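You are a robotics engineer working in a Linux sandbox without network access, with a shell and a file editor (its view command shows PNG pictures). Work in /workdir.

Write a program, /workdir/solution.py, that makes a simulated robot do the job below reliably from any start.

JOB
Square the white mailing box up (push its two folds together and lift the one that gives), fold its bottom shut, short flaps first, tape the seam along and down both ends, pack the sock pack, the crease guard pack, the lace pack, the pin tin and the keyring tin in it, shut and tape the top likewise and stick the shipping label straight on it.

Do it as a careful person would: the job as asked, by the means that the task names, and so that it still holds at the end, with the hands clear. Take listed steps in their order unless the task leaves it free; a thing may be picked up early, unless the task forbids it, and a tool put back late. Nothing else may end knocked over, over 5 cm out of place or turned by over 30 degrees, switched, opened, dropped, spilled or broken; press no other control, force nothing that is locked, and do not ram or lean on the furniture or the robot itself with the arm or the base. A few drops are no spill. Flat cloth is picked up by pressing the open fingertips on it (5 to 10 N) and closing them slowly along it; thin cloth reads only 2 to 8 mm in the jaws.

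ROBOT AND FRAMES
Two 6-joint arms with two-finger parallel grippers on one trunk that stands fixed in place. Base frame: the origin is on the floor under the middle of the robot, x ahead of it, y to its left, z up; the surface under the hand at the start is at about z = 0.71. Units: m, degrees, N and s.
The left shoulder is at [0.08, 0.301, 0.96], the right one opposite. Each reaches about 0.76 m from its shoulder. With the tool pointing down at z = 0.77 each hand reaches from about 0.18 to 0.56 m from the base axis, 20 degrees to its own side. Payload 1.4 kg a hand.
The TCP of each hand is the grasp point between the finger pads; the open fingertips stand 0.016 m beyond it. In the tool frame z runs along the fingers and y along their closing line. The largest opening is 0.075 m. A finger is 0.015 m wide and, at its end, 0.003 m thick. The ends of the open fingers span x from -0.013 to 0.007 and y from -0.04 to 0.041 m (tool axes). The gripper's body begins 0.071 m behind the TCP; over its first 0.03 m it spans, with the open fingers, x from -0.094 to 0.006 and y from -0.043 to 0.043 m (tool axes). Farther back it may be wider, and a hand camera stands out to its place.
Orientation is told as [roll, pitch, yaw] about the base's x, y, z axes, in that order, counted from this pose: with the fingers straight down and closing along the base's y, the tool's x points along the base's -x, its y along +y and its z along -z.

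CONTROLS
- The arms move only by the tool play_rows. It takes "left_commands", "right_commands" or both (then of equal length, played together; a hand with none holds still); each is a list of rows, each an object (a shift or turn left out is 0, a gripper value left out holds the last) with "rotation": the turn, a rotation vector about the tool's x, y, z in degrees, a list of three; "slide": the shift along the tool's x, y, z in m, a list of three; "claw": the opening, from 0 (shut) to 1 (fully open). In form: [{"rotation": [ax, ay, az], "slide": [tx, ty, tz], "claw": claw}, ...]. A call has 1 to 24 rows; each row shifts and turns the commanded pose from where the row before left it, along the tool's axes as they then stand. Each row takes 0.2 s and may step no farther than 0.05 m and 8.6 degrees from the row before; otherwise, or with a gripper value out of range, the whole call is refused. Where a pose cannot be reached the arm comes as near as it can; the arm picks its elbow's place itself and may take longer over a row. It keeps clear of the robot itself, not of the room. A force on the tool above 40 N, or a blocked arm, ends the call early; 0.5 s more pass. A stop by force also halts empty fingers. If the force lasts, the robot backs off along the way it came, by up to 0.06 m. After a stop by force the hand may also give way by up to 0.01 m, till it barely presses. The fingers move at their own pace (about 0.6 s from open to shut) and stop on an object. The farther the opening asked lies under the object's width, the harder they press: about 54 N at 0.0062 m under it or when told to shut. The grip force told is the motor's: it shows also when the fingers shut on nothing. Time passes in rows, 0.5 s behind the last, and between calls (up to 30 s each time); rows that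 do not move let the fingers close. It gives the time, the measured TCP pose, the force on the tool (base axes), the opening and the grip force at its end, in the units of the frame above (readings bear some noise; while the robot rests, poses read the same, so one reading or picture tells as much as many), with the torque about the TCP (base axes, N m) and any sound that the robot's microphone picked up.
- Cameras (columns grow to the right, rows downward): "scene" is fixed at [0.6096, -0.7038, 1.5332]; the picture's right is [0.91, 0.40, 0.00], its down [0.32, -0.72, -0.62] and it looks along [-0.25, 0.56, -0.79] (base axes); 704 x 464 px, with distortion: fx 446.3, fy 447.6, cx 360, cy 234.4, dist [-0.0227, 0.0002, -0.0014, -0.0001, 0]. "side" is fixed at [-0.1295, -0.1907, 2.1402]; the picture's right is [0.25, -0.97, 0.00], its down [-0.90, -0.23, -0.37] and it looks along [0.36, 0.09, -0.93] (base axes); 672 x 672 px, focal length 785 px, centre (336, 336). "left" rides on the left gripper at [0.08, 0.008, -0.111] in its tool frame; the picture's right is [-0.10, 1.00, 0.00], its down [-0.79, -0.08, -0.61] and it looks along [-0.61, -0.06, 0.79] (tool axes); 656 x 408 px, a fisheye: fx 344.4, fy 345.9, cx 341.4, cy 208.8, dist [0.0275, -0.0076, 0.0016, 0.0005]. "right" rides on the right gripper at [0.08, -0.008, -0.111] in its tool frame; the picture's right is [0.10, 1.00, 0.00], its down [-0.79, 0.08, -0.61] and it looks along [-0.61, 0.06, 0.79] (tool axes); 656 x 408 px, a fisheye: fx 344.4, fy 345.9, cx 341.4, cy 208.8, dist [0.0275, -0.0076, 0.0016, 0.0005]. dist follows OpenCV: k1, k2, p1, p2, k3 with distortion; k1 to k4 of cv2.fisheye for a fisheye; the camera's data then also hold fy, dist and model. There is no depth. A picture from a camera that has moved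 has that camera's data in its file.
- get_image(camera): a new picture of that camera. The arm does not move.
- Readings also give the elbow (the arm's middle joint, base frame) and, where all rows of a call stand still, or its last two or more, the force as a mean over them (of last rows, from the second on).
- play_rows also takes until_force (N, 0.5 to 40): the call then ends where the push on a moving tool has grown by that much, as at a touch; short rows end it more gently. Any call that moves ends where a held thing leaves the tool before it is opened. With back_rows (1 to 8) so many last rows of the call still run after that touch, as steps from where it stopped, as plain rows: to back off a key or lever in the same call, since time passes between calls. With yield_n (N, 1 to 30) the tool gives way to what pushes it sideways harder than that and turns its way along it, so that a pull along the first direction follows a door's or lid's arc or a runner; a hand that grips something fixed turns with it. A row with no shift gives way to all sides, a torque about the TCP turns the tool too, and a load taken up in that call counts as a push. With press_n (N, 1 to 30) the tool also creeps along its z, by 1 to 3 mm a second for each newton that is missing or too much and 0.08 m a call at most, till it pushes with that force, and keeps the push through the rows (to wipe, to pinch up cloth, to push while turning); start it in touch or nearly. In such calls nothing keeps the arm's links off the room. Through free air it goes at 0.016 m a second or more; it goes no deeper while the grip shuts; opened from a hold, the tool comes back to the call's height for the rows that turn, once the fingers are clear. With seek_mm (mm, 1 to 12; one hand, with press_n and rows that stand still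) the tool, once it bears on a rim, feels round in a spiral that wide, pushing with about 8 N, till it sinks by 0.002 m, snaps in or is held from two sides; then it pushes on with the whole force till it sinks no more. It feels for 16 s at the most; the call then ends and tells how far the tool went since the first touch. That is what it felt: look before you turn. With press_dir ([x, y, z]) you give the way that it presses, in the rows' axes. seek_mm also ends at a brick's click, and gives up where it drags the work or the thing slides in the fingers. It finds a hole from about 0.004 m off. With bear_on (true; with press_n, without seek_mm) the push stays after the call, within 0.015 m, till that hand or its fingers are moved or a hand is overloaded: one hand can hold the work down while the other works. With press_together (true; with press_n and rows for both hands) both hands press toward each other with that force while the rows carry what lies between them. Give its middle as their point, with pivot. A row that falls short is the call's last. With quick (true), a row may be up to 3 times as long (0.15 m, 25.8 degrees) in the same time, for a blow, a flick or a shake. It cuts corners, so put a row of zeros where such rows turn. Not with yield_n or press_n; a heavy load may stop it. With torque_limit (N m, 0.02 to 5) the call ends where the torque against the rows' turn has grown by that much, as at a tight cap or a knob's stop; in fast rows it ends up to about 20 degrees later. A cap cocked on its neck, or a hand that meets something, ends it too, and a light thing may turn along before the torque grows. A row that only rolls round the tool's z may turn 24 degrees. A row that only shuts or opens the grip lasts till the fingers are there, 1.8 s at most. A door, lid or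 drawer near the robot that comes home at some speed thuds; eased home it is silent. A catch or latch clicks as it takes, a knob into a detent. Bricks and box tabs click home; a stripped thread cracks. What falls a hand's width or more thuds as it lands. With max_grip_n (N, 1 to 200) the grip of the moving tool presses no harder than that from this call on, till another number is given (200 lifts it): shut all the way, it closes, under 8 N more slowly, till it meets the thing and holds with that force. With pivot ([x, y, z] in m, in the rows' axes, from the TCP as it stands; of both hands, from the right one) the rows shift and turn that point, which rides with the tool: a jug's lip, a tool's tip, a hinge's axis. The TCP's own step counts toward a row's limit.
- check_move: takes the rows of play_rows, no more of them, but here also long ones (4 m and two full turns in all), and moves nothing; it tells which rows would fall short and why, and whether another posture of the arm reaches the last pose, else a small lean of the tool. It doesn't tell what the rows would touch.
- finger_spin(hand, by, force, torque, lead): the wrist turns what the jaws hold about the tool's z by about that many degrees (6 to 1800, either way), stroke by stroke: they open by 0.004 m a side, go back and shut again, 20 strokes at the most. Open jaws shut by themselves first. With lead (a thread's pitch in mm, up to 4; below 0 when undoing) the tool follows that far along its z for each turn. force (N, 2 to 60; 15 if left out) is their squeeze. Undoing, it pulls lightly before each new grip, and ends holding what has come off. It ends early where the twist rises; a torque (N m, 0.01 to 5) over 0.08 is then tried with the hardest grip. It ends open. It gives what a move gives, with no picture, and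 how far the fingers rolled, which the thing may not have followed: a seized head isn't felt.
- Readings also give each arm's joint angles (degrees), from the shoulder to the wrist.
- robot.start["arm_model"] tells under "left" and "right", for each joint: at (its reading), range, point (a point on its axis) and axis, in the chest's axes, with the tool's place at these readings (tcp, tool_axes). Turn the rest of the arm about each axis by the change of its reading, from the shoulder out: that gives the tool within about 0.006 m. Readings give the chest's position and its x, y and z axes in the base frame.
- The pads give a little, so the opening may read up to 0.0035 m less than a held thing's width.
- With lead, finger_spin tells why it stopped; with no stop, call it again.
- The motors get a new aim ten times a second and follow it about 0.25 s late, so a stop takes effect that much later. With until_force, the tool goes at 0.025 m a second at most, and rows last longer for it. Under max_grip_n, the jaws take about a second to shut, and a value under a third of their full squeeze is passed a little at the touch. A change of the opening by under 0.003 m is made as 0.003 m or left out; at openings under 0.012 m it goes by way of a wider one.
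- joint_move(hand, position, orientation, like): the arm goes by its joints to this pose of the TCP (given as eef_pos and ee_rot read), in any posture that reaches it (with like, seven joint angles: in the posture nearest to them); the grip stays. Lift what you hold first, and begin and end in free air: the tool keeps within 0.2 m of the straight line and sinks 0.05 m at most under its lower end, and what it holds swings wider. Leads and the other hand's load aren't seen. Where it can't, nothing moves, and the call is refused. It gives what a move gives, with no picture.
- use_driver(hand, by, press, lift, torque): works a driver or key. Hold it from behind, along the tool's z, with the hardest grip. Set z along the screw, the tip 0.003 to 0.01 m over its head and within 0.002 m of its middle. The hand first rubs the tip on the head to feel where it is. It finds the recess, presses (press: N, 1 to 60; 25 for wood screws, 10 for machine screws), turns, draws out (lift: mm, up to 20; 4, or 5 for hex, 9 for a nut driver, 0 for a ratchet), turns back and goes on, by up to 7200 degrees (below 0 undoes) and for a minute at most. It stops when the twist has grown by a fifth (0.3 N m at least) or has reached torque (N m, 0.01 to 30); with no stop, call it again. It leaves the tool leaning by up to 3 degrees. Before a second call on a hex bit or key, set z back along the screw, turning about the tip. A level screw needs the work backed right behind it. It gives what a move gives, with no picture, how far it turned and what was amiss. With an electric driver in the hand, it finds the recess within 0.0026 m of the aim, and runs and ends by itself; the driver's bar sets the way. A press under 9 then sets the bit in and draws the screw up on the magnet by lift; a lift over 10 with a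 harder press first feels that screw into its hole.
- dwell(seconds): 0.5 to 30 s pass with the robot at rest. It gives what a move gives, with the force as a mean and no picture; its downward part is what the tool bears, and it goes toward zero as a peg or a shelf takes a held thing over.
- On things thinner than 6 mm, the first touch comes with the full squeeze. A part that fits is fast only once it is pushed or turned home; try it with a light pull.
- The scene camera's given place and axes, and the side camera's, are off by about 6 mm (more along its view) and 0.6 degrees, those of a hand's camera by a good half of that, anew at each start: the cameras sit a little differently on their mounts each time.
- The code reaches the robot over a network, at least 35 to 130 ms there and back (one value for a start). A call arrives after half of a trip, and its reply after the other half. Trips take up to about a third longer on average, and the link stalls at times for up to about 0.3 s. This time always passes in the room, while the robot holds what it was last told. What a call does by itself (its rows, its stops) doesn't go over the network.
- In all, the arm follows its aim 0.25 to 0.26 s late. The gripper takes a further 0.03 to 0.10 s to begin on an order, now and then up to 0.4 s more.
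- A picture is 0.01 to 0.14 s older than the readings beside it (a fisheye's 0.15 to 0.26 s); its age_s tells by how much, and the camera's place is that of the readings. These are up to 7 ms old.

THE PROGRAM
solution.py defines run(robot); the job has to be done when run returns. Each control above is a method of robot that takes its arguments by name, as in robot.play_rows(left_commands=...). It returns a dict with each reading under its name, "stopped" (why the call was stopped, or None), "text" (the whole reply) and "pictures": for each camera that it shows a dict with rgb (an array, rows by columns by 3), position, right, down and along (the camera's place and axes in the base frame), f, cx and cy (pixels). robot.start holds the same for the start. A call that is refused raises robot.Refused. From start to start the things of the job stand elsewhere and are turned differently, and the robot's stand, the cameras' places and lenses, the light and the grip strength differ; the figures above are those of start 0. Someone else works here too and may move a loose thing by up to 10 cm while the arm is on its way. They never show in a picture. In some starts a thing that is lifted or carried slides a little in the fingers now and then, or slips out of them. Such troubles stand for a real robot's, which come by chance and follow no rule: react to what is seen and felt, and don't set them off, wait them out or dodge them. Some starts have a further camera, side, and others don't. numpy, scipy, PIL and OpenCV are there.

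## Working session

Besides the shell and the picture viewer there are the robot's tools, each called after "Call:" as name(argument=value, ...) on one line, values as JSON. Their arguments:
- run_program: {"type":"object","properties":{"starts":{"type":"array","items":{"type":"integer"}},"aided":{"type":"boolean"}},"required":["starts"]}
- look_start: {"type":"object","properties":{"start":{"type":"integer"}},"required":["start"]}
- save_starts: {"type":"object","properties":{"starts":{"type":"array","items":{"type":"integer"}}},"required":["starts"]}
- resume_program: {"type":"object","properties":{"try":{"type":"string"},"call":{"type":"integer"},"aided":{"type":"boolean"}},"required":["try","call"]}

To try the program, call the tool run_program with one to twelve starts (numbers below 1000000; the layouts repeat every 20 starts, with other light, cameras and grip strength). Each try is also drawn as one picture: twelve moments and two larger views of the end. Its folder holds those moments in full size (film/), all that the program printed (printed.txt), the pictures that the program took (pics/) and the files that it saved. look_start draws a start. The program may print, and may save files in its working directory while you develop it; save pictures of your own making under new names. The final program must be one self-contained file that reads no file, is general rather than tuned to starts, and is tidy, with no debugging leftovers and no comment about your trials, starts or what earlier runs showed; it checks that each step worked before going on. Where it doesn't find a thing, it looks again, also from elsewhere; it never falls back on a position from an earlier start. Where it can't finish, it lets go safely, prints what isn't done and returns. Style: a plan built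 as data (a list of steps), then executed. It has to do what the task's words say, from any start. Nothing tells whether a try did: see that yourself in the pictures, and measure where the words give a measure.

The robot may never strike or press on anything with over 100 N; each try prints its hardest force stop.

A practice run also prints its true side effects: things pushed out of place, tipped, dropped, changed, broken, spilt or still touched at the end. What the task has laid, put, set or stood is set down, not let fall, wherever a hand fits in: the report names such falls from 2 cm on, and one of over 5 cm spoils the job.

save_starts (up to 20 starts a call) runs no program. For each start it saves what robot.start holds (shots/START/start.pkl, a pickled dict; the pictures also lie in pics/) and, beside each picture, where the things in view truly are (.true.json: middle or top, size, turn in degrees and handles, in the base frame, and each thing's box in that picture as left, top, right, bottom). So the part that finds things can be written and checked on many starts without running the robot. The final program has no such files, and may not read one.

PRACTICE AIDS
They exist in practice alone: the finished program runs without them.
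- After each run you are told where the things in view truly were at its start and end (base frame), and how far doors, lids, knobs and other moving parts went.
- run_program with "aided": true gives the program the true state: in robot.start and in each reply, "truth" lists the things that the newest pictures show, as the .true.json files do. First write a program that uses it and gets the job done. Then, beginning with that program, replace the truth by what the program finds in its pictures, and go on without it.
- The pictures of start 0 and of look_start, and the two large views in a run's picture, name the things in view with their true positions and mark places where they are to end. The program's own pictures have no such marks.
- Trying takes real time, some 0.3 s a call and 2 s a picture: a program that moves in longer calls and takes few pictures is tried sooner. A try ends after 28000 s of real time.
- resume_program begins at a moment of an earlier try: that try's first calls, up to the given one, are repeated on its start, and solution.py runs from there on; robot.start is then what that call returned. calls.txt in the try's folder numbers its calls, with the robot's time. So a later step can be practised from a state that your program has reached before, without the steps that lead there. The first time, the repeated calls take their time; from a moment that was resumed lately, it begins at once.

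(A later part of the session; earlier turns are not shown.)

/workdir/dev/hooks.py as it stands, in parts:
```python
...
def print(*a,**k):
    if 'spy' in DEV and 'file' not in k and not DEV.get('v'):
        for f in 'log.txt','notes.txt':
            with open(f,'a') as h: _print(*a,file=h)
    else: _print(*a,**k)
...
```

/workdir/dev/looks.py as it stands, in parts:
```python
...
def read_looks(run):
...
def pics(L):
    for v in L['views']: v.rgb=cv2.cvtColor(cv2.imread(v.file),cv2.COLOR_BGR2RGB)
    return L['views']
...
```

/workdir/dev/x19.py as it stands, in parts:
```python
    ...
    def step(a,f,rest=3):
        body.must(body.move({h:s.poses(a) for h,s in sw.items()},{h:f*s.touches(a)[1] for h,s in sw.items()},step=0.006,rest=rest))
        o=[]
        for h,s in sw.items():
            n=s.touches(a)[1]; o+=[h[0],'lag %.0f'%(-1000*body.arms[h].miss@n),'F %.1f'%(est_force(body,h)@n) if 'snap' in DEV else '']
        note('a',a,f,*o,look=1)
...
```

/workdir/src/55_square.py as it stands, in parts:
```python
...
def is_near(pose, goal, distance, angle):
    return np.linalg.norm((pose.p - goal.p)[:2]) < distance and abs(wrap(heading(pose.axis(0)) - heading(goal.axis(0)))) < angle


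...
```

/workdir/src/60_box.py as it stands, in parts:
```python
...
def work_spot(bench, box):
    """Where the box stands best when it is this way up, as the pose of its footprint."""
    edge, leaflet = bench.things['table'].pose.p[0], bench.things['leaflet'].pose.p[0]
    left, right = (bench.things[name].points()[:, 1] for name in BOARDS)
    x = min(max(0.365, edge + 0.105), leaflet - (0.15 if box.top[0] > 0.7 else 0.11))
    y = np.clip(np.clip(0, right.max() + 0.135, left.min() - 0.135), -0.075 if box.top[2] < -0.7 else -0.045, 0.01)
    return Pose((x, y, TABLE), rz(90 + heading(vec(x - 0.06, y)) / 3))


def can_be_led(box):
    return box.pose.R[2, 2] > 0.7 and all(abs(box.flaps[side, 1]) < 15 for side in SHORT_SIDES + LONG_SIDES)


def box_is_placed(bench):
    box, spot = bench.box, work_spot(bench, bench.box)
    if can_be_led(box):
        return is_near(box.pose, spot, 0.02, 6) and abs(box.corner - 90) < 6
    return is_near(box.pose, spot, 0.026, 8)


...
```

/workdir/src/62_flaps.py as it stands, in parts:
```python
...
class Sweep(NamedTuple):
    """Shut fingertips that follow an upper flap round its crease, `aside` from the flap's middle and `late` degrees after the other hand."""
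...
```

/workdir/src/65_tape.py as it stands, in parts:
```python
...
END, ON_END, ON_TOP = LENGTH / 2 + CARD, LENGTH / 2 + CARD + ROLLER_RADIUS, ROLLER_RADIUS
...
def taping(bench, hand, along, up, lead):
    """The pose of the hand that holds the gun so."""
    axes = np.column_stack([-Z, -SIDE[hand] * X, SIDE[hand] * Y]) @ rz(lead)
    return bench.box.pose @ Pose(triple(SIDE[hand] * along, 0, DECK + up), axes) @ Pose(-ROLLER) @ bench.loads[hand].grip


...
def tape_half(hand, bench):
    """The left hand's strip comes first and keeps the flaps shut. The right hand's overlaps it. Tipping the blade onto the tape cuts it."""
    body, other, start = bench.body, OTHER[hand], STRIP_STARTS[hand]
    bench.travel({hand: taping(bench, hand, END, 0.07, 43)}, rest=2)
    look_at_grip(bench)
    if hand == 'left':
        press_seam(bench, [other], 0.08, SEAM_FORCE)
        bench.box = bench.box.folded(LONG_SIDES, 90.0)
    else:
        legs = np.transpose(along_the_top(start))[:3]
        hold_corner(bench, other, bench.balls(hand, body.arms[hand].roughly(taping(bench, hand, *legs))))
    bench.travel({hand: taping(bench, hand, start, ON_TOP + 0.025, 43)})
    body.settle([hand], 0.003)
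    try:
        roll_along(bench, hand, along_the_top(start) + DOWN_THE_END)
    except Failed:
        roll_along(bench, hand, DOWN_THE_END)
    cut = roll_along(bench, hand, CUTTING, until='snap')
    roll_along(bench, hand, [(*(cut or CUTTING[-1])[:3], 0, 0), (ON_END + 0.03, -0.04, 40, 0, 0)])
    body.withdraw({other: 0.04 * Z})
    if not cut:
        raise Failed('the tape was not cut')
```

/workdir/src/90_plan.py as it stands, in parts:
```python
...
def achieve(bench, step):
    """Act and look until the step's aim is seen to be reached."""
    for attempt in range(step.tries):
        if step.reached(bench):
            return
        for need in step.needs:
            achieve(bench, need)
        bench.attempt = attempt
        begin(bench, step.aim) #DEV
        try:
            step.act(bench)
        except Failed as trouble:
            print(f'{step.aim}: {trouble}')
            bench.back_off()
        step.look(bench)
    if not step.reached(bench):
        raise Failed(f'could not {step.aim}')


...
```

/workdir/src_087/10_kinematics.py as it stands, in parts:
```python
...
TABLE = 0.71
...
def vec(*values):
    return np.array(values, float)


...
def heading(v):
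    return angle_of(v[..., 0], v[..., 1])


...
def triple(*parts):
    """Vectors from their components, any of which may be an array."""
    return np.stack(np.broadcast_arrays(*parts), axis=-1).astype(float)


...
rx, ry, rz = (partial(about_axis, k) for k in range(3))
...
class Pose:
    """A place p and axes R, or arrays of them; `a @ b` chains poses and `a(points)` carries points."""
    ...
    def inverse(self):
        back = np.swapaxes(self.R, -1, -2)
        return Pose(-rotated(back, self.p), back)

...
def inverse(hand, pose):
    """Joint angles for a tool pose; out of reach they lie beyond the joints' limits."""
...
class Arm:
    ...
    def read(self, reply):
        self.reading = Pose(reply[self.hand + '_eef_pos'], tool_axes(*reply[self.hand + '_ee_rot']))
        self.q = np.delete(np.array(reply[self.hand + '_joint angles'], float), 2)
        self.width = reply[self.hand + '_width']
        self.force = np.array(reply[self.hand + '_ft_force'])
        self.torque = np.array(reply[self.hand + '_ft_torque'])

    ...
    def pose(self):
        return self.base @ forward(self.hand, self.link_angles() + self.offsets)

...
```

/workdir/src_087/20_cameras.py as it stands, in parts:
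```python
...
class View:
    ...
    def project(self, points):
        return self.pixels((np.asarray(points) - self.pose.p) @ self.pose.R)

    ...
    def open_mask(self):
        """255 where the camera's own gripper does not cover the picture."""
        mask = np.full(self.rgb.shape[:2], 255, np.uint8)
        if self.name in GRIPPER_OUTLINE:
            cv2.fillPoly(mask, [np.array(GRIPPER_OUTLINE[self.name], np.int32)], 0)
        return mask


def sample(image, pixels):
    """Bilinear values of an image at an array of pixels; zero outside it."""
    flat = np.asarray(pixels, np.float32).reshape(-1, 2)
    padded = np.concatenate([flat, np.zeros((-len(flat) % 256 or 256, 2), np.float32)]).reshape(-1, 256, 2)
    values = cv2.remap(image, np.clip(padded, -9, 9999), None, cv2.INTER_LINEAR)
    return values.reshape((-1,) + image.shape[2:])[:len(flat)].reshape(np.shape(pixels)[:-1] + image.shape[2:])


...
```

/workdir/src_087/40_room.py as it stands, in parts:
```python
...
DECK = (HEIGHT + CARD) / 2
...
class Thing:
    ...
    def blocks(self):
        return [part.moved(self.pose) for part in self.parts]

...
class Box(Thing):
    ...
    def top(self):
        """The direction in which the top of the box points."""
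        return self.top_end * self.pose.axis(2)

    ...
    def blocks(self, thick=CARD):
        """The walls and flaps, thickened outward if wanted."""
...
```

```bash
cd /workdir; python3 - <<'E'
def sub(f,a,b):
    s=open(f).read(); assert s.count(a)==1,(f,a,s.count(a)); open(f,'w').write(s.replace(a,b))
sub('src/65_tape.py',"taping(bench, hand, END, 0.07, 43)}, rest=2)","taping(bench, hand, 0.04, 0.07, 51)}, rest=2)")
f='src/60_box.py'
sub(f,"""    y = np.clip(np.clip(0, right.max() + 0.135, left.min() - 0.135), -0.075 if box.top[2] < -0.7 else -0.045, 0.01)
    return Pose((x, y, TABLE), rz(90 + heading(vec(x - 0.06, y)) / 3))
""","""    on_its_head = box.top[2] < -0.7
    y = np.clip(np.clip(0, right.max() + 0.135, left.min() - 0.135), -0.075 if on_its_head else -0.045, 0.01)
    return Pose((x, y, TABLE), rz(90 + 2.5 * on_its_head + heading(vec(x - 0.06, y)) / 3))
""")
sub(f,"""    box, spot = bench.box, work_spot(bench, bench.box)
    if can_be_led(box):
        return is_near(box.pose, spot, 0.02, 6) and abs(box.corner - 90) < 6
    return is_near(box.pose, spot, 0.026, 8)
""","""    \"\"\"Before a step is tried again, the box has to stand more exactly.\"\"\"
    box, slack = bench.box, 0.6 if bench.attempt else 1
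    if can_be_led(box):
        return is_near(box.pose, work_spot(bench, box), 0.02 * slack, 6 * slack) and abs(box.corner - 90) < 6
    return is_near(box.pose, work_spot(bench, box), 0.026 * slack, 8 * slack)
""")
sub('src/90_plan.py',"""        for need in step.needs:
            achieve(bench, need)
        bench.attempt = attempt
""","""        for need in step.needs:
            bench.attempt = attempt
            achieve(bench, need)
        bench.attempt = attempt
""")
E
grep -n "attempt" src/*.py | grep -v 90_plan
cat src/20_cameras.py
```

```text
src/50_moves.py:33:        self.attempt = 0
src/55_square.py:203:        part_folds(bench, folds, (0.0095, 0.0105, 0.0085)[bench.attempt % 3])
src/60_box.py:97:    box, slack = bench.box, 0.6 if bench.attempt else 1


# ---------------------------------------------------------------- cameras

GRIPPER_OUTLINE = {
    'left': [(238, 160), (256, 170), (260, 330), (415, 315), (410, 160), (426, 145), (500, 215), (575, 305),
             (540, 408), (140, 408), (108, 315), (170, 240)],
    'right': [(255, 145), (272, 160), (268, 305), (410, 322), (408, 170), (424, 165), (490, 230), (552, 315),
              (530, 408), (150, 408), (112, 305), (180, 225)]}


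class View:
    """A picture with its camera's lens and pose."""

    def __init__(self, name, data):
        self.name = name
        self.rgb = np.ascontiguousarray(data['rgb'])
        u, _, vt = np.linalg.svd(np.column_stack([data['right'], data['down'], data['along']]))
        self.pose = Pose(data['position'], u @ vt)
        self.focal = vec(data['f'], data.get('fy', data['f']))
        self.centre = vec(data['cx'], data['cy'])
        self.dist = np.array(data.get('dist', np.zeros(5)), float)
        self.fisheye = data.get('model') == 'fisheye'
        self.size = vec(*self.rgb.shape[1::-1])

    def pixels(self, local):
        x, y, z = local[..., 0], local[..., 1], local[..., 2]
        k = self.dist
        if self.fisheye:
            r = np.hypot(x, y) + 1e-9
            t = np.arctan2(r, z)
            t2 = np.minimum(t * t, 2.5)
            gain = t * (1 + t2 * (k[0] + t2 * (k[1] + t2 * (k[2] + t2 * k[3])))) / r
            u, v = x * gain, y * gain
        else:
            z = np.maximum(z, 1e-3)
            x, y = x / z, y / z
            r2 = np.minimum(x * x + y * y, 2.5)
            gain = 1 + r2 * (k[0] + r2 * (k[1] + r2 * k[4]))
            u = x * gain + 2 * k[2] * x * y + k[3] * (r2 + 2 * x * x)
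            v = y * gain + k[2] * (r2 + 2 * y * y) + 2 * k[3] * x * y
        return np.stack([u, v], axis=-1) * self.focal + self.centre

    def project(self, points):
        return self.pixels((np.asarray(points) - self.pose.p) @ self.pose.R)

    def bearings(self, pixels):
        """Unit rays through pixels, in the camera's axes."""
        want = (np.asarray(pixels, float) - self.centre) / self.focal
        guess = want.copy()
        for _ in range(8):
            r = np.linalg.norm(guess, axis=-1, keepdims=True) + 1e-9
            rays = np.concatenate([guess * np.sin(r) / r, np.cos(r)] if self.fisheye else [guess, np.ones_like(r)], axis=-1)
            guess = guess + want - (self.pixels(rays) - self.centre) / self.focal
        return unit(rays)

    def on_level(self, pixels, height):
        rays = self.bearings(pixels) @ self.pose.R.T
        return self.pose.p + rays * ((height - self.pose.p[2]) / rays[..., 2:])

    def open_mask(self):
        """255 where the camera's own gripper does not cover the picture."""
        mask = np.full(self.rgb.shape[:2], 255, np.uint8)
        if self.name in GRIPPER_OUTLINE:
            cv2.fillPoly(mask, [np.array(GRIPPER_OUTLINE[self.name], np.int32)], 0)
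        return mask


def sample(image, pixels):
    """Bilinear values of an image at an array of pixels; zero outside it."""
    flat = np.asarray(pixels, np.float32).reshape(-1, 2)
    padded = np.concatenate([flat, np.zeros((-len(flat) % 256 or 256, 2), np.float32)]).reshape(-1, 256, 2)
    values = cv2.remap(image, np.clip(padded, -9, 9999), None, cv2.INTER_LINEAR)
    return values.reshape((-1,) + image.shape[2:])[:len(flat)].reshape(np.shape(pixels)[:-1] + image.shape[2:])


# ---------------------------------------------------------------- self-calibration from pictures of the room

# Per arm: joint offsets, camera shift and turn on its mount, base shift and tilt.
ARM_SPREAD = vec(0.7, 0.4, 0.5, 2, 2, 2, 0.004, 0.004, 0.004, 0.25, 0.25, 0.25, 0.01, 0.003, 0.003, 0.15, 0.3)
ARM_TYPICAL = vec(0, 0.3, 0.2, *np.zeros(13), -0.85)


def features(view):
    grey = cv2.cvtColor(view.rgb, cv2.COLOR_RGB2GRAY)
    grey = (255 * (grey / 255.0) ** 0.7).astype(np.uint8)
    points, marks = cv2.SIFT_create(1000, contrastThreshold=0.02).detectAndCompute(grey, view.open_mask())
    if len(points) < 2:
        return np.zeros((0, 3)), np.zeros((0, 128), np.float32)
    return view.bearings(np.array([p.pt for p in points]) - 0.25), np.sqrt(marks / marks.sum(axis=1, keepdims=True))


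def match(a, b, pose_a, pose_b):
    """Indices of features of two pictures that show the same points."""
    nothing = np.zeros(0, int), np.zeros(0, int)
    if min(len(a[0]), len(b[0])) < 12:
        return nothing
    alike = a[1] @ b[1].T
    i, j = np.arange(len(alike)), alike.argmax(axis=1)
    best, mutual = alike[i, j], alike.argmax(axis=0)[j] == i
    alike[i, j] = 0
    normals = unit(cross(pose_b.p - pose_a.p, a[0] @ pose_a.R.T) + 1e-9)
    keep = mutual & (1 - best < 0.64 * (1 - alike.max(axis=1)))
    keep &= np.abs(np.sum(normals * (b[0][j] @ pose_b.R.T), axis=1)) < 0.2
    i, j = i[keep], j[keep]
    if len(i) < 12:
        return nothing
    _, good = cv2.findEssentialMat(a[0][i, :2] / a[0][i, 2:], b[0][j, :2] / b[0][j, 2:], np.eye(3), cv2.RANSAC, 0.99, 0.004, 200)
    if good is None or good.sum() < 10:
        return nothing
    return i[good.ravel() > 0], j[good.ravel() > 0]


def link_features(views):
    """For each sighting of a point seen three times or more: its picture, its point and its bearing."""
    found = [features(view) for view in views]
    first = np.cumsum([0] + [len(f[0]) for f in found])
    pairs = [np.array(match(found[a], found[b], views[a].pose, views[b].pose)) + [[first[a]], [first[b]]]
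             for a in range(len(views)) for b in range(a)]
    i, j = np.hstack(pairs)
    point = connected_components(sparse.coo_matrix((np.ones(len(i)), (i, j)), shape=(first[-1],) * 2), directed=False)[1]
    picture = np.repeat(np.arange(len(views)), np.diff(first))
    keep = np.bincount(point)[point] >= 3
    return picture[keep], np.unique(point[keep], return_inverse=True)[1], np.vstack([f[0] for f in found])[keep]


def skew(v):
    return np.swapaxes(cross(v[:, None, :], np.eye(3)[None]), 1, 2)


def totals(index, values):
    out = np.zeros((index.max() + 1,) + values.shape[1:])
    np.add.at(out, index, values)
    return out


def bundle_adjust(model, count, picture, point, bearing):
    """Fit `count` parameters to the sightings. model(x) gives camera places, axes and further residuals."""
    x = np.zeros(count)
    places, axes, _ = model(x)
    rays = np.einsum('nij,nj->ni', axes[picture], bearing)
    across = np.eye(3) - rays[:, :, None] * rays[:, None, :]
    world = np.linalg.solve(totals(point, across + 1e-5 * np.eye(3)), totals(
        point, np.einsum('nij,nj->ni', across, places[picture]) + 1e-5 * (places[picture] + rays))[..., None])[..., 0]
    rows = np.broadcast_to(picture[:, None, None] * 6 + np.arange(6)[:, None], (len(point), 6, 3)).ravel()
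    columns = np.broadcast_to(point[:, None, None] * 3 + np.arange(3), (len(point), 6, 3)).ravel()
    shape = (6 * len(places), 3 * len(world))
    for step in range(20):
        places, axes, extra = model(x)
        if step % 5 == 0:
            nudged = [model(x + 1e-3 * e) for e in np.eye(count)]
            slope = np.column_stack([np.hstack([p - places, np.radians(turn_vector(R @ axes.transpose(0, 2, 1)))]).ravel()
                                     for p, R, _ in nudged]) / 1e-3
            extra_slope = np.column_stack([e - extra for _, _, e in nudged]) / 1e-3
        offset = world[point] - places[picture]
        distance = np.linalg.norm(offset, axis=1)
        toward = offset / distance[:, None]
        rays = np.einsum('nij,nj->ni', axes[picture], bearing)
        miss = (toward - rays) * 345
        size = np.linalg.norm(miss, axis=1)
        scale = max(1.0, 30 * 0.7 ** step)
        root = (0.5 / np.hypot(scale, size))[:, None, None]
        by_point = root * (np.eye(3) - toward[:, :, None] * toward[:, None, :]) * (345 / distance)[:, None, None]
        by_camera = np.concatenate([-by_point, root * skew(rays) * 345], axis=2).transpose(0, 2, 1)
        miss = root * miss[..., None]
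        normal = totals(point, by_point @ by_point)
        normal += np.eye(3) * (1 + np.trace(normal, axis1=1, axis2=2) * (1e-3 if step < 8 else 1e-5))[:, None, None]
        freedom = np.linalg.inv(normal)
        pull = totals(point, by_point @ miss)
        coupling = by_camera @ by_point
        W = sparse.csr_matrix((coupling.ravel(), (rows, columns)), shape)
        reduced = sparse.csr_matrix(((coupling @ freedom[point]).ravel(), (rows, columns)), shape)
        own, drive = np.zeros((len(places), 6, 6)), np.zeros((len(places), 6, 1))
        np.add.at(own, picture, by_camera @ by_camera.transpose(0, 2, 1))
        np.add.at(drive, picture, by_camera @ miss)
        S = (sparse.block_diag(list(own)) - reduced @ W.T).toarray()
        change = -np.linalg.solve(slope.T @ S @ slope + extra_slope.T @ extra_slope,
                                  slope.T @ (drive.ravel() - reduced @ pull.ravel()) + extra_slope.T @ extra)
        world -= (freedom @ (pull + (W.T @ (slope @ change)).reshape(-1, 3, 1)))[..., 0]
        x += change
    return x, size < 2, world


def calibrate(arms, shots):
    """Fit both arms' offsets, bases and camera mounts to `shots`: (view, link angles, pose read) each."""
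    views = [view for view, _, _ in shots]
    told = {}
    for hand in HANDS:
        mounts = [reading.inverse() @ view.pose for view, _, reading in shots if view.name == hand]
        told[hand] = Pose(np.mean([m.p for m in mounts], axis=0), Rotation.from_matrix([m.R for m in mounts]).mean().as_matrix())

    def unpack(x):
        parts = {}
        for hand, v in zip(HANDS, x.reshape(2, -1) * ARM_SPREAD + ARM_TYPICAL):
            base = Pose().turned(turn((*v[15:], 0)), shoulder(hand)).shifted(v[12:15])
            parts[hand] = v[:6], base, Pose(told[hand].p + v[6:9], turn(v[9:12]) @ told[hand].R)
        return parts

    def model(x):
        parts = unpack(x)
        tools = [parts[view.name][1] @ forward(view.name, q + parts[view.name][0]) for view, q, _ in shots]
        cameras = [tool @ parts[view.name][2] for tool, view in zip(tools, views)]
        astray = [(tool.p - reading.p) / 0.01 for tool, (_, _, reading) in zip(tools, shots)]
        return np.array([c.p for c in cameras]), np.array([c.R for c in cameras]), np.concatenate([x, *astray])

    picture, point, bearing = link_features(views)
    if len(picture) < 300:
        raise Failed('the hand cameras show too little to calibrate the arms')
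    x, fits, _ = bundle_adjust(model, 2 * len(ARM_SPREAD), picture, point, bearing)
    for hand, (offsets, base, mount) in unpack(x).items():
        arms[hand].offsets, arms[hand].base, arms[hand].mount = offsets, base, mount
    for view, place, axes in zip(views, *model(x)[:2]):
        view.pose = Pose(place, axes)
    return fits
```

```bash
cd /workdir; cat dev/env.py; cat src/75_label.py; cat > dev/vis.py <<'E'
exec(open('/workdir/dev/looks.py').read())
EDG=[(a,b) for a in range(8) for b in range(a) if bin(a^b).count('1')==1]
def corners(bl): return bl.pose(np.array([[(i>>k&1)*2-1 for k in range(3)] for i in range(8)])*bl.half)
def wire(im,v,blocks,col,s=1):
    for bl in blocks:
        c=corners(bl)
        for a,b in EDG:
            p=np.linspace(c[a],c[b],9)
            if ((p-v.pose.p)@v.pose.R)[:,2].min()>0.01: cv2.polylines(im,[np.round((v.project(p)+.5)*s*8-4).astype(np.int32)],False,col,1,cv2.LINE_AA,3)
def bgr(v,s=1): 
    im=cv2.cvtColor(v.rgb,cv2.COLOR_RGB2BGR); return im if s==1 else cv2.resize(im,None,fx=s,fy=s,interpolation=cv2.INTER_CUBIC if s>1 else cv2.INTER_AREA)
def sheet(ims,cols,f,scale=1):
    h=max(i.shape[0] for i in ims); w=max(i.shape[1] for i in ims); rows=-(-len(ims)//cols); o=np.zeros((rows*h,cols*w,3),np.uint8)
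    for k,i in enumerate(ims): o[k//cols*h:k//cols*h+i.shape[0],k%cols*w:k%cols*w+i.shape[1]]=i
    cv2.imwrite(f,o if scale==1 else cv2.resize(o,None,fx=scale,fy=scale,interpolation=cv2.INTER_AREA))
def label(im,t): cv2.putText(im,str(t),(4,18),0,0.6,(0,0,0),3); cv2.putText(im,str(t),(4,18),0,0.6,(0,255,255),1); return im
E
cat > /tmp/c.py <<'E'
exec(open('/workdir/dev/vis.py').read())
Ls=read_looks('087_start140')
print(*['%d:%s/%s/%s'%(i,L['kind'][:4],(L['name'] or '')[:5],''.join(v.name[0] for v in L['views'])[:4]) for i,L in enumerate(Ls)])
V=pics(Ls[0]); sheet([label(bgr(v),i) for i,v in enumerate(V[:20])],4,'/tmp/a.png',0.6)
E
python3 /tmp/c.py
```

```text
import glob,os
os.environ['OPENBLAS_NUM_THREADS']='1'
for _f in sorted(glob.glob('/workdir/src/*.py'))+['/workdir/dev/hooks.py']: exec(compile(open(_f).read(),_f,'exec'))
sys.path.insert(0,'/workdir/tools')
from mont import mont


# ---------------------------------------------------------------- the label

# The feeder's axes are those of the label on it: x points away from the end that hangs over.
LABEL_LENGTH, LABEL_WIDTH, LABEL_BITE, LABEL_DROOP, LABEL_SLOPE = 0.114, 0.076, 0.013, 6.0, 32.0
FEEDER_PARTS = [block_between((-0.033, -0.06, -0.075), (0.085, 0.06, 0))]
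LABEL_PLACE = Pose((0, -0.045, DECK))
LABEL_BALLS = np.array([(x, y, z, 0.02) for x, z in ((0.0, 0), (0.045, -0.01)) for y in (-0.022, 0.022)])


def label_axes(slope):
    return axes_from(vec(cos(slope), 0, -sin(slope)), Y)


def take_label(bench):
    """Pinch the end that hangs over the feeder and peel the label off."""
    find(bench, FEEDER)
    body, label, arm, blocks = bench.body, bench.things[FEEDER].pose, bench.body.arms['right'], bench.obstacles(FEEDER)
    pinch = (LABEL_BITE - LABEL_LENGTH / 2) * X

    def room(slope):
        q = arm.roughly(label @ tip_at(pinch, label_axes(slope)) @ Pose([0 * Z, -0.035 * Z]))
        return min(joint_margin(q).min() / 8, bench.balls('right', q, 0.04).clear_of(blocks).min() / 0.012, 1) - slope / 200

    grip = label @ tip_at(pinch, label_axes(max(range(40, 66, 5), key=room)))
    bench.travel({'right': grip @ Pose(-0.035 * Z)}, claw=0.036)
    confirm(bench, FEEDER)
    body.settle(['right'])
    body.move({'right': grip}, step=0.008)
    body.settle(['right'])
    body.grip(['right'], 0)
    body.move({'right': grip.shifted(0.11 * Z)}, step=0.008, rest=2)
    bench.load('right', Load('label', tip_at(pinch, label_axes(0)), 0.001, LABEL_BALLS, contact=pinch))


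def label_hanging(place, angle):
    """The hand that holds the label at this angle to the box, with the free end in its place."""
    free = LABEL_LENGTH - LABEL_BITE - 0.001
    return place @ tip_at(triple(LABEL_LENGTH / 2 - free * cos(angle), 0, free * sin(angle)), label_axes(LABEL_SLOPE))


def dab(body, spots, width):
    """Press on one spot after another. Wiping would drag the box along."""
    heights, forces = np.tile([0.007, 0.007, 0, 0, 0, 0], len(spots)), np.tile([0, 0, 3, 7, 7, 3], len(spots))
    poses = [spots[k // 6].shifted(height * Z) for k, height in enumerate(heights)]
    body.move({'left': poses[0].shifted(0.005 * Z)}, claw=width, rest=1)
    body.follow({'left': poses}, {'left': times(-forces, Z)})


def stick_label(bench):
    """Set the free end down first, lower the rest, hold it with the left hand while the right one leaves, and press it on."""
    body, place = bench.body, bench.box.pose @ LABEL_PLACE
    along, start = place.axis(0), LABEL_SLOPE + LABEL_DROOP
    pressing = partial(touching, place(times(np.linspace(0.045, -0.047, 7), X)), -Z)
    spots = list(pressing(bench.posture('left', pressing, [bench.box], leaning(along, 5, along), (25, 0, 0), 0.056, push=-7 * Z)))
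    first = label_hanging(place, start)
    bench.travel({'right': first.shifted(0.05 * Z), 'left': spots[0].shifted(0.06 * Z + 0.04 * along)}, claw={'left': 0.05, 'right': 0})
    confirm(bench, 'box')
    body.move({'right': first.shifted(0.012 * Z)}, step=0.01)
    body.settle(['right'])
    body.move({'right': first}, step=0.003, rest=1)
    body.follow({'right': label_hanging(place, np.linspace(start, 7, 12))}, rest=2)
    body.move({'left': spots[0].shifted(0.012 * Z)}, step=0.02)
    body.move({'left': spots[0]}, step=0.006)
    body.move({'left': spots[0]}, {'left': -7 * Z}, rest=1)
    body.grip(['right'], 0.012)
    bench.load('right', None)
    body.move({'right': body.goal('right').shifted(-0.04 * along + 0.005 * Z)}, step=0.005, rest=1)
    body.move({'right': body.goal('right').shifted(-0.08 * along + 0.06 * Z)})
    body.withdraw({'left': 0.012 * Z})
    for width, way in (0.056, spots), (0.02, spots[::-1]):
        dab(body, way, width)
        body.withdraw({'left': 0.012 * Z})
    body.withdraw({'left': 0.04 * Z})
0:surv//lrlr 1:conf/box/lrs 2:find/box/lrs 3:conf/box/lrs 4:find/box/lrs 5:conf/box/lrs 6:find/box/lrs 7:conf/box/lrs 8:find/box/lrs 9:conf/box/lrs 10:find/box/lrs 11:find/tape /rs 12:conf/tape /lrs 13:grip/right/r 14:grip/left/l 15:conf/box/lrs 16:find/box/lrs 17:grip/left/l 18:grip/right/r 19:grip/left/l 20:grip/right/r 21:conf/box/lrs 22:find/box/lrs 23:grip/right/r 24:grip/left/l 25:grip/right/r 26:find/tape /rs 27:conf/box/lrs 28:find/box/lrs 29:conf/box/lrs 30:find/box/lrs 31:conf/sock /lrs 32:conf/box/lrs 33:find/sock /ls 34:conf/creas/lrs 35:conf/box/lrs 36:find/creas/ls 37:conf/lace /lrs 38:conf/box/lrs 39:find/lace /ls 40:conf/pin t/lrs 41:conf/box/lrs 42:find/pin t/ls 43:conf/keyri/lrs 44:conf/box/lrs 45:find/keyri/ls 46:conf/box/lrs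 47:find/box/lrs 48:conf/box/lrs 49:find/box/lrs 50:conf/box/lrs 51:find/box/lrs 52:find/tape /rs 53:conf/tape /lrs 54:grip/right/r 55:grip/left/l 56:conf/box/lrs 57:find/box/lrs 58:grip/left/l 59:grip/right/r 60:grip/left/l 61:grip/right/r 62:conf/box/lrs 63:find/box/lrs 64:grip/right/r 65:grip/left/l 66:grip/right/r 67:find/tape /rs 68:find/label/rs 69:conf/label/lrs 70:labe//lrs 71:conf/box/lrs 72:find/box/lrs
```

View /tmp/a.png

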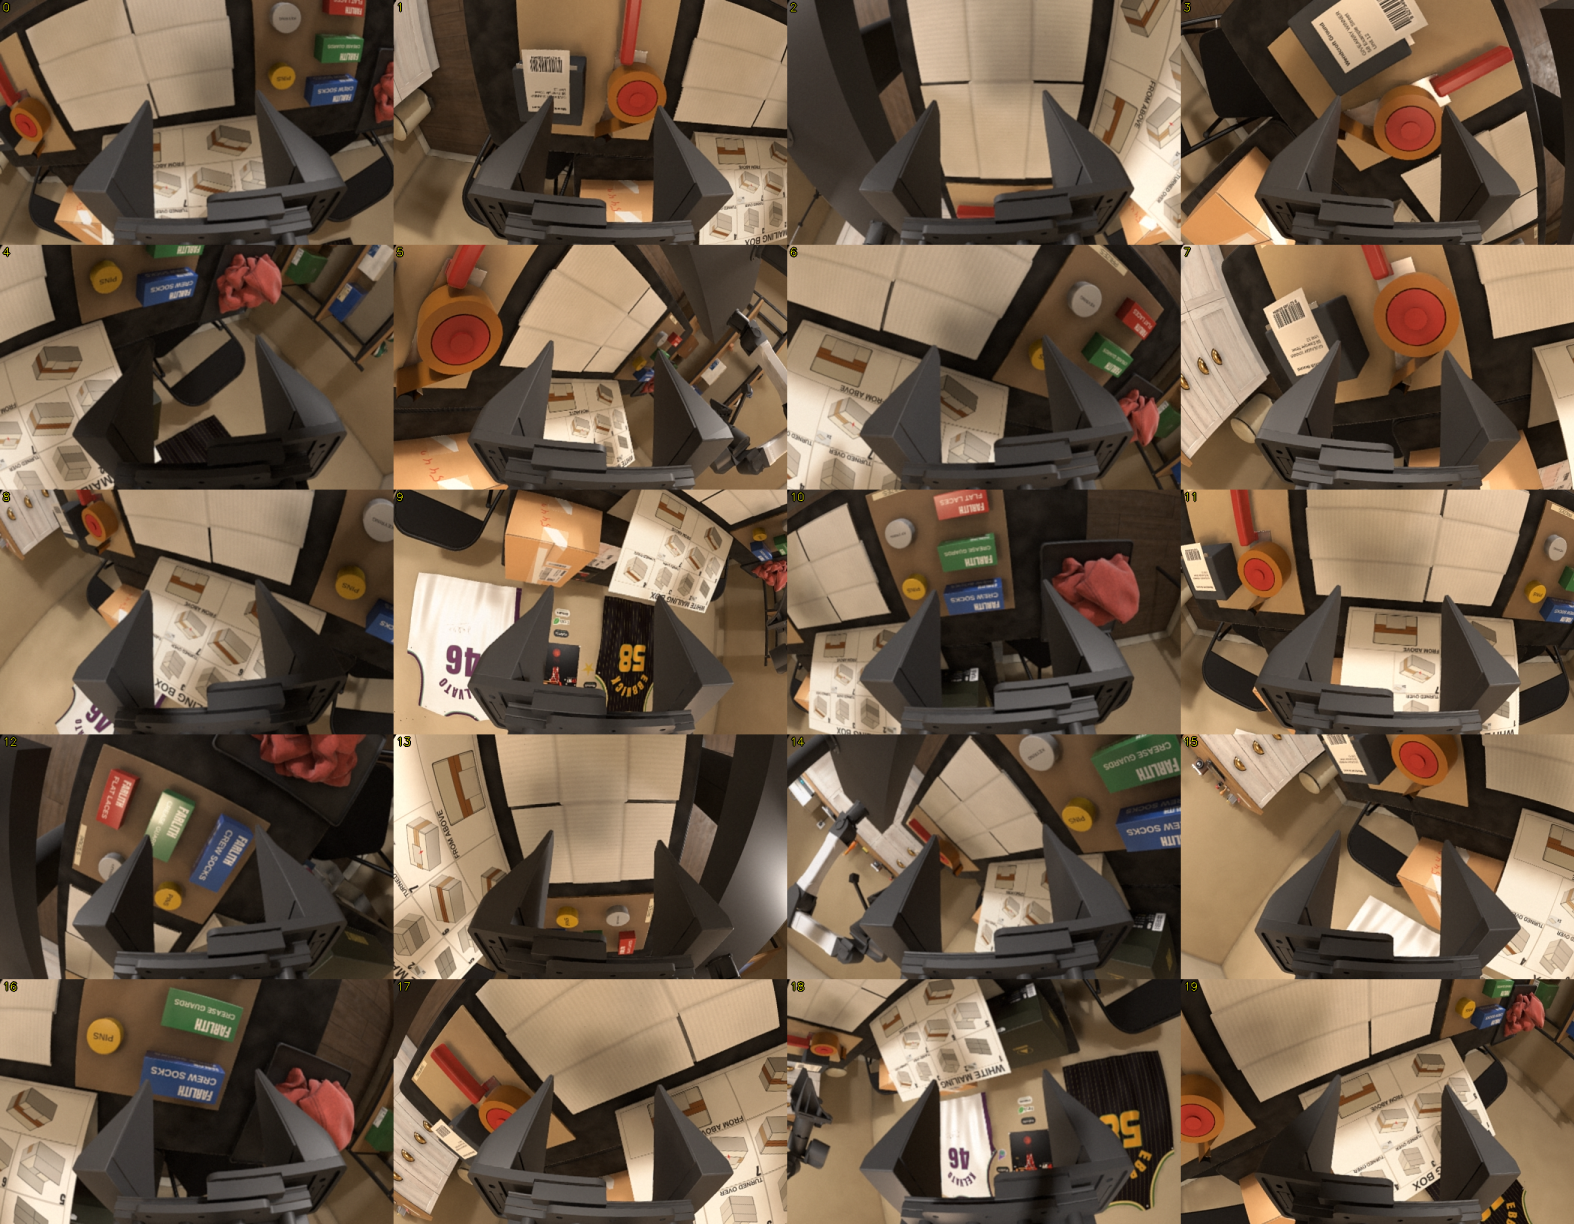

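```bash
cd /workdir; cat > /tmp/c.py <<'E'
exec(open('/workdir/dev/vis.py').read())
Ls=read_looks('087_start140'); ims=[]
for i in (4,6,10,22,30,51):
    L=Ls[i]
    for v in pics(L)[:2]:
        im=bgr(v); wire(im,v,L['true'].blocks(),(0,255,0)); ims.append(label(im,i))
sheet(ims,3,'/tmp/a.png',0.75)
E
python3 /tmp/c.py
```

```text
(no output)
```

View /tmp/a.png

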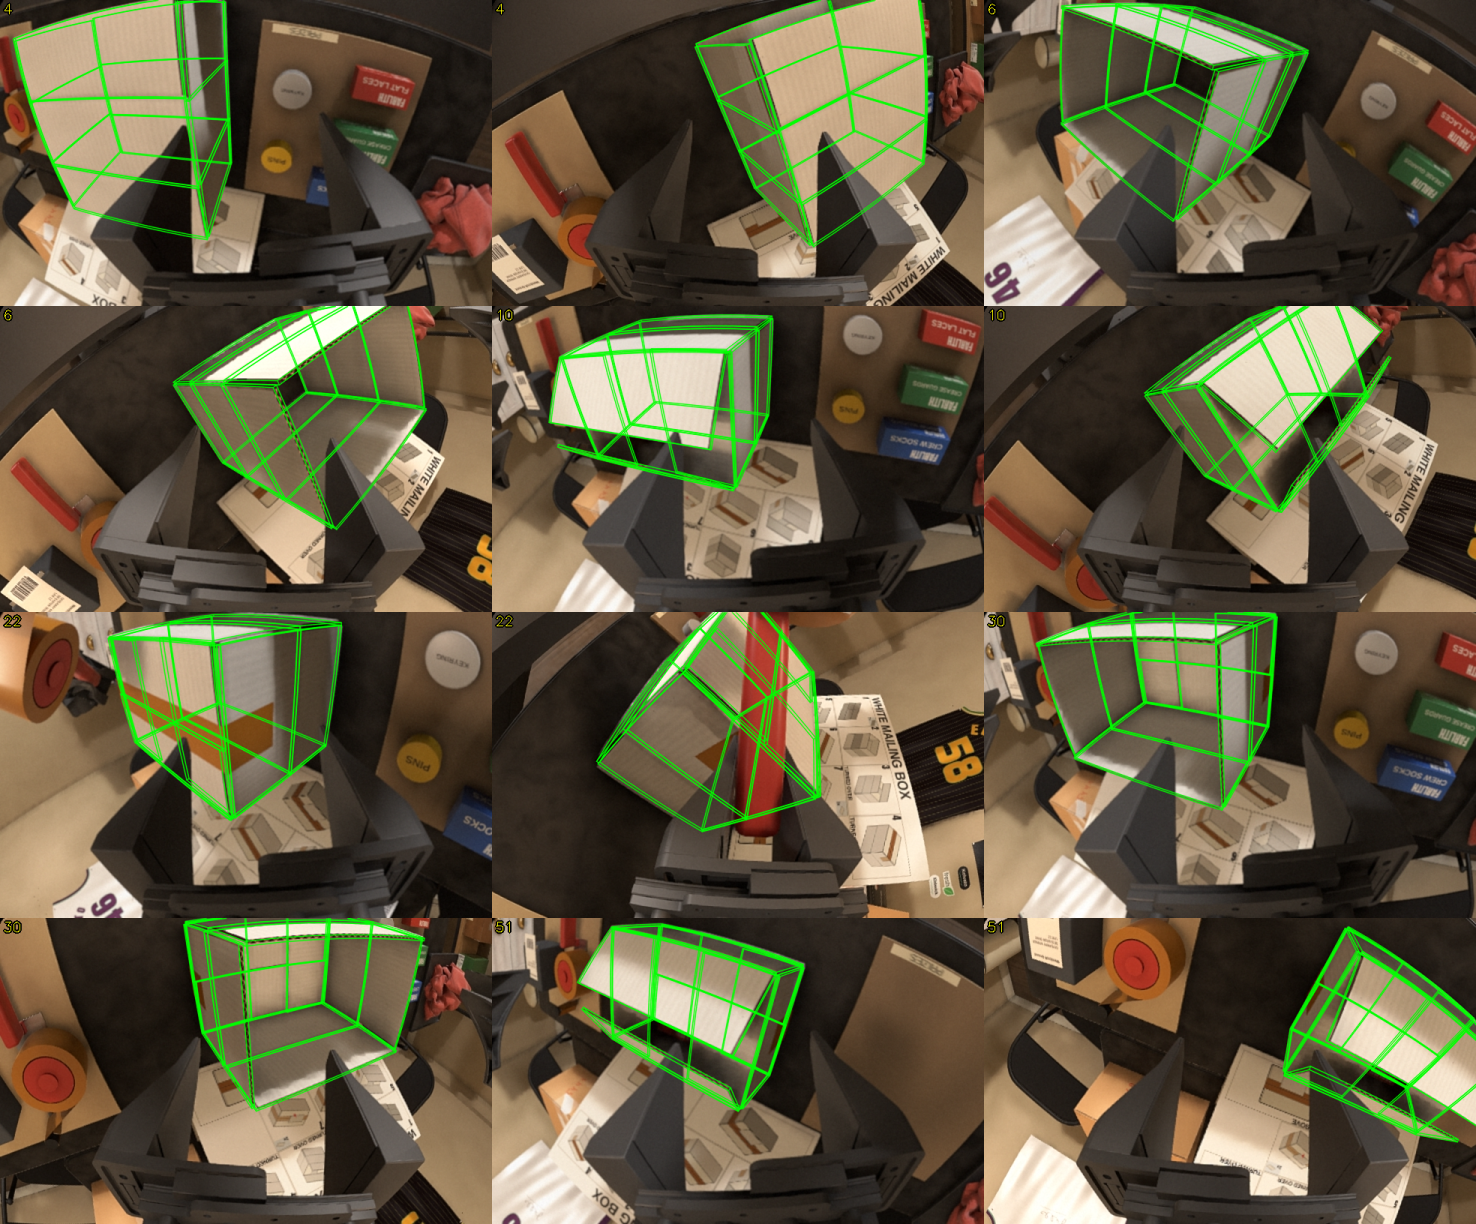

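```bash
cd /workdir; cat > /tmp/c.py <<'E'
exec(open('/workdir/dev/vis.py').read())
Ls=read_looks('087_start140'); ims=[]
for i,k in ((11,0),(12,1),(13,0),(14,0),(19,0),(20,0),(31,0),(32,0),(45,0),(68,0),(69,1),(70,1),(70,0),(72,0),(72,1)):
    L=Ls[i]; v=pics(L)[k]; ims.append(label(bgr(v),'%d %s %s'%(i,L['kind'],v.name)))
sheet(ims,3,'/tmp/a.png',0.7)
E
python3 /tmp/c.py
```

```text
(no output)
```

View /tmp/a.png

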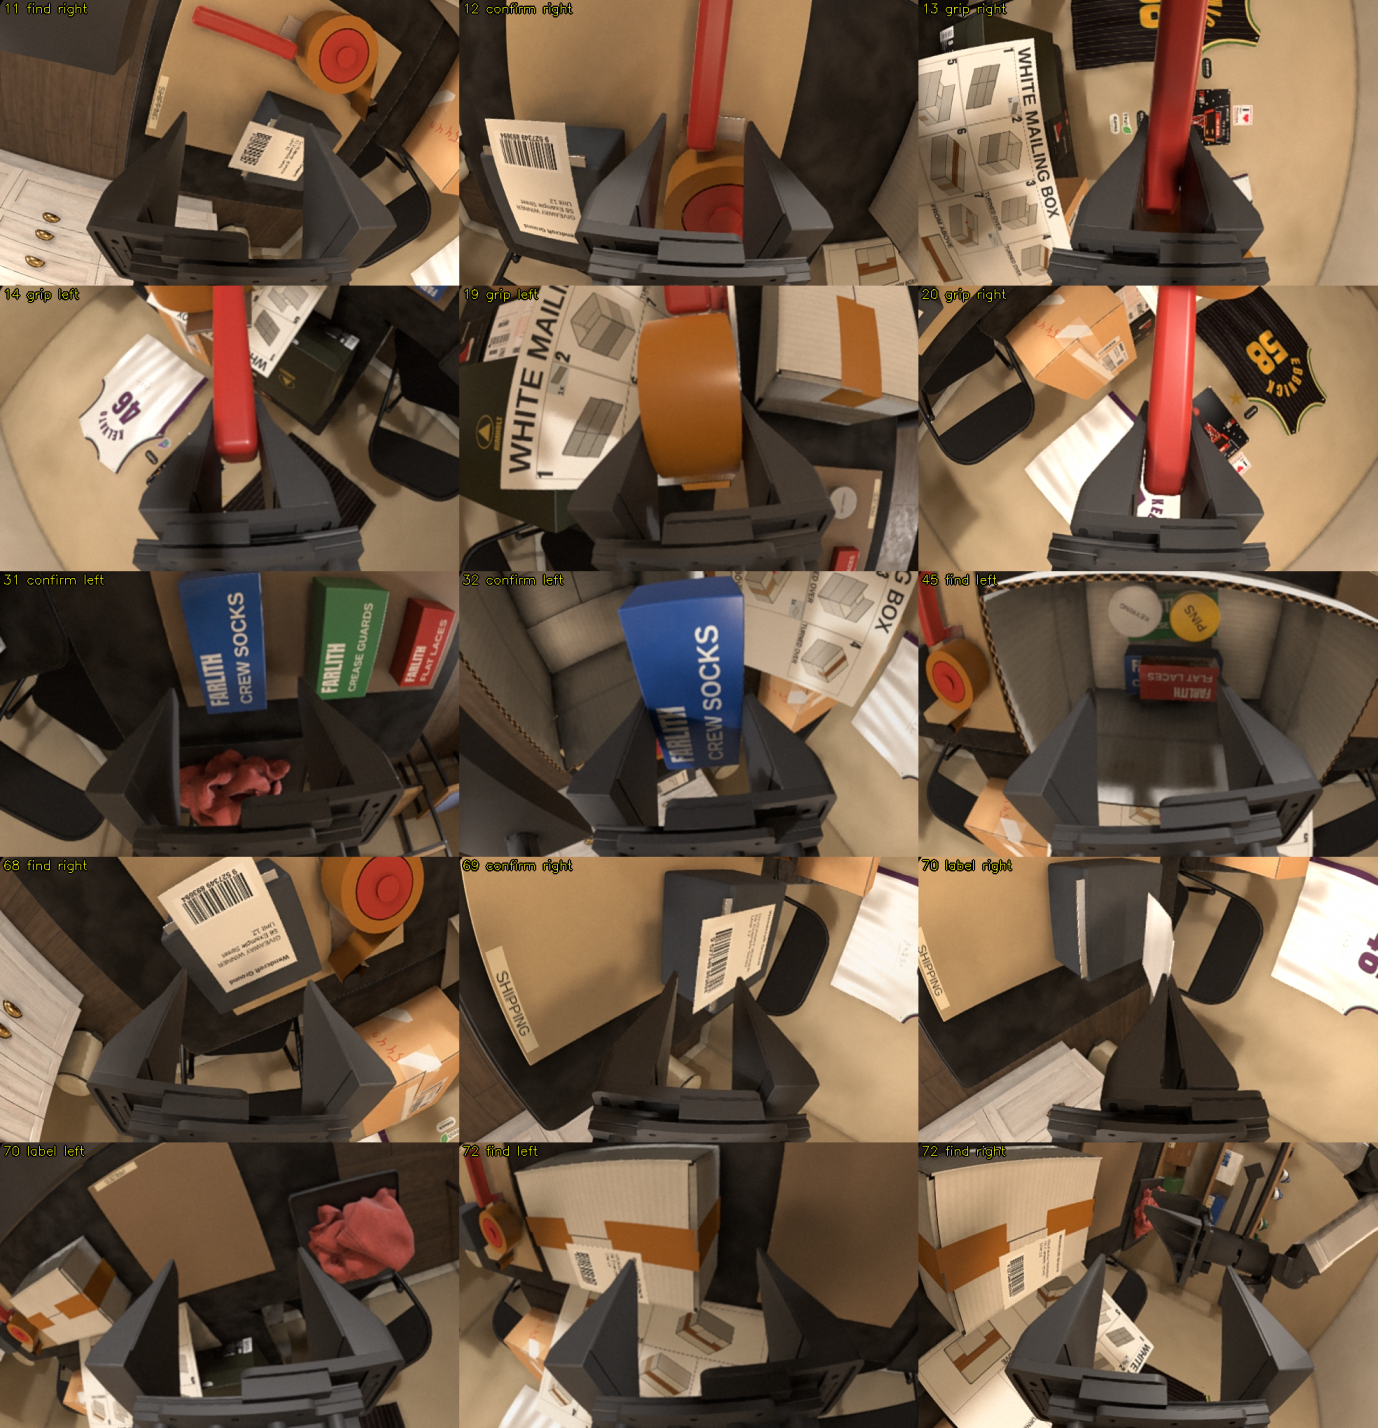

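```bash
cd /workdir; cat > dev/seam.py <<'E'
exec(open('/workdir/dev/vis.py').read())
def unrolled(box,v):
    s,y=np.meshgrid(np.arange(-.2,.2,.001),np.arange(-.05,.05,.001)); over=np.maximum(np.abs(s)-END,0)
    P=box.pose(triple(-np.clip(s,-END,END),y,DECK+.002-over)); im=sample(bgr(v),v.project(P))
    hid=(over>0)&((box.pose.inverse()(v.pose.p)[0]*-np.sign(s))<END); im[hid]=0; im[sample(v.open_mask(),v.project(P))<128]=0; return im
if __name__=='__main__':
    ims=[]
    for r in sys.argv[1:]:
        for i,L in enumerate(read_looks(r)):
            if L['kind']=='find' and L['name']=='box' and 'half' in L['aim']:
                a,b=(unrolled(L['true'],v) for v in pics(L)[:2]); ims.append(label(np.vstack([a,b]),r[-3:]+' '+L['aim'].split()[2][0]+' '+L['aim'].split()[-2]))
    sheet(ims,4,'/tmp/a.png',0.9)
E
python3 dev/seam.py 087_start140 087_start149 087_start157 087_start158
```

```text
(no output)
```

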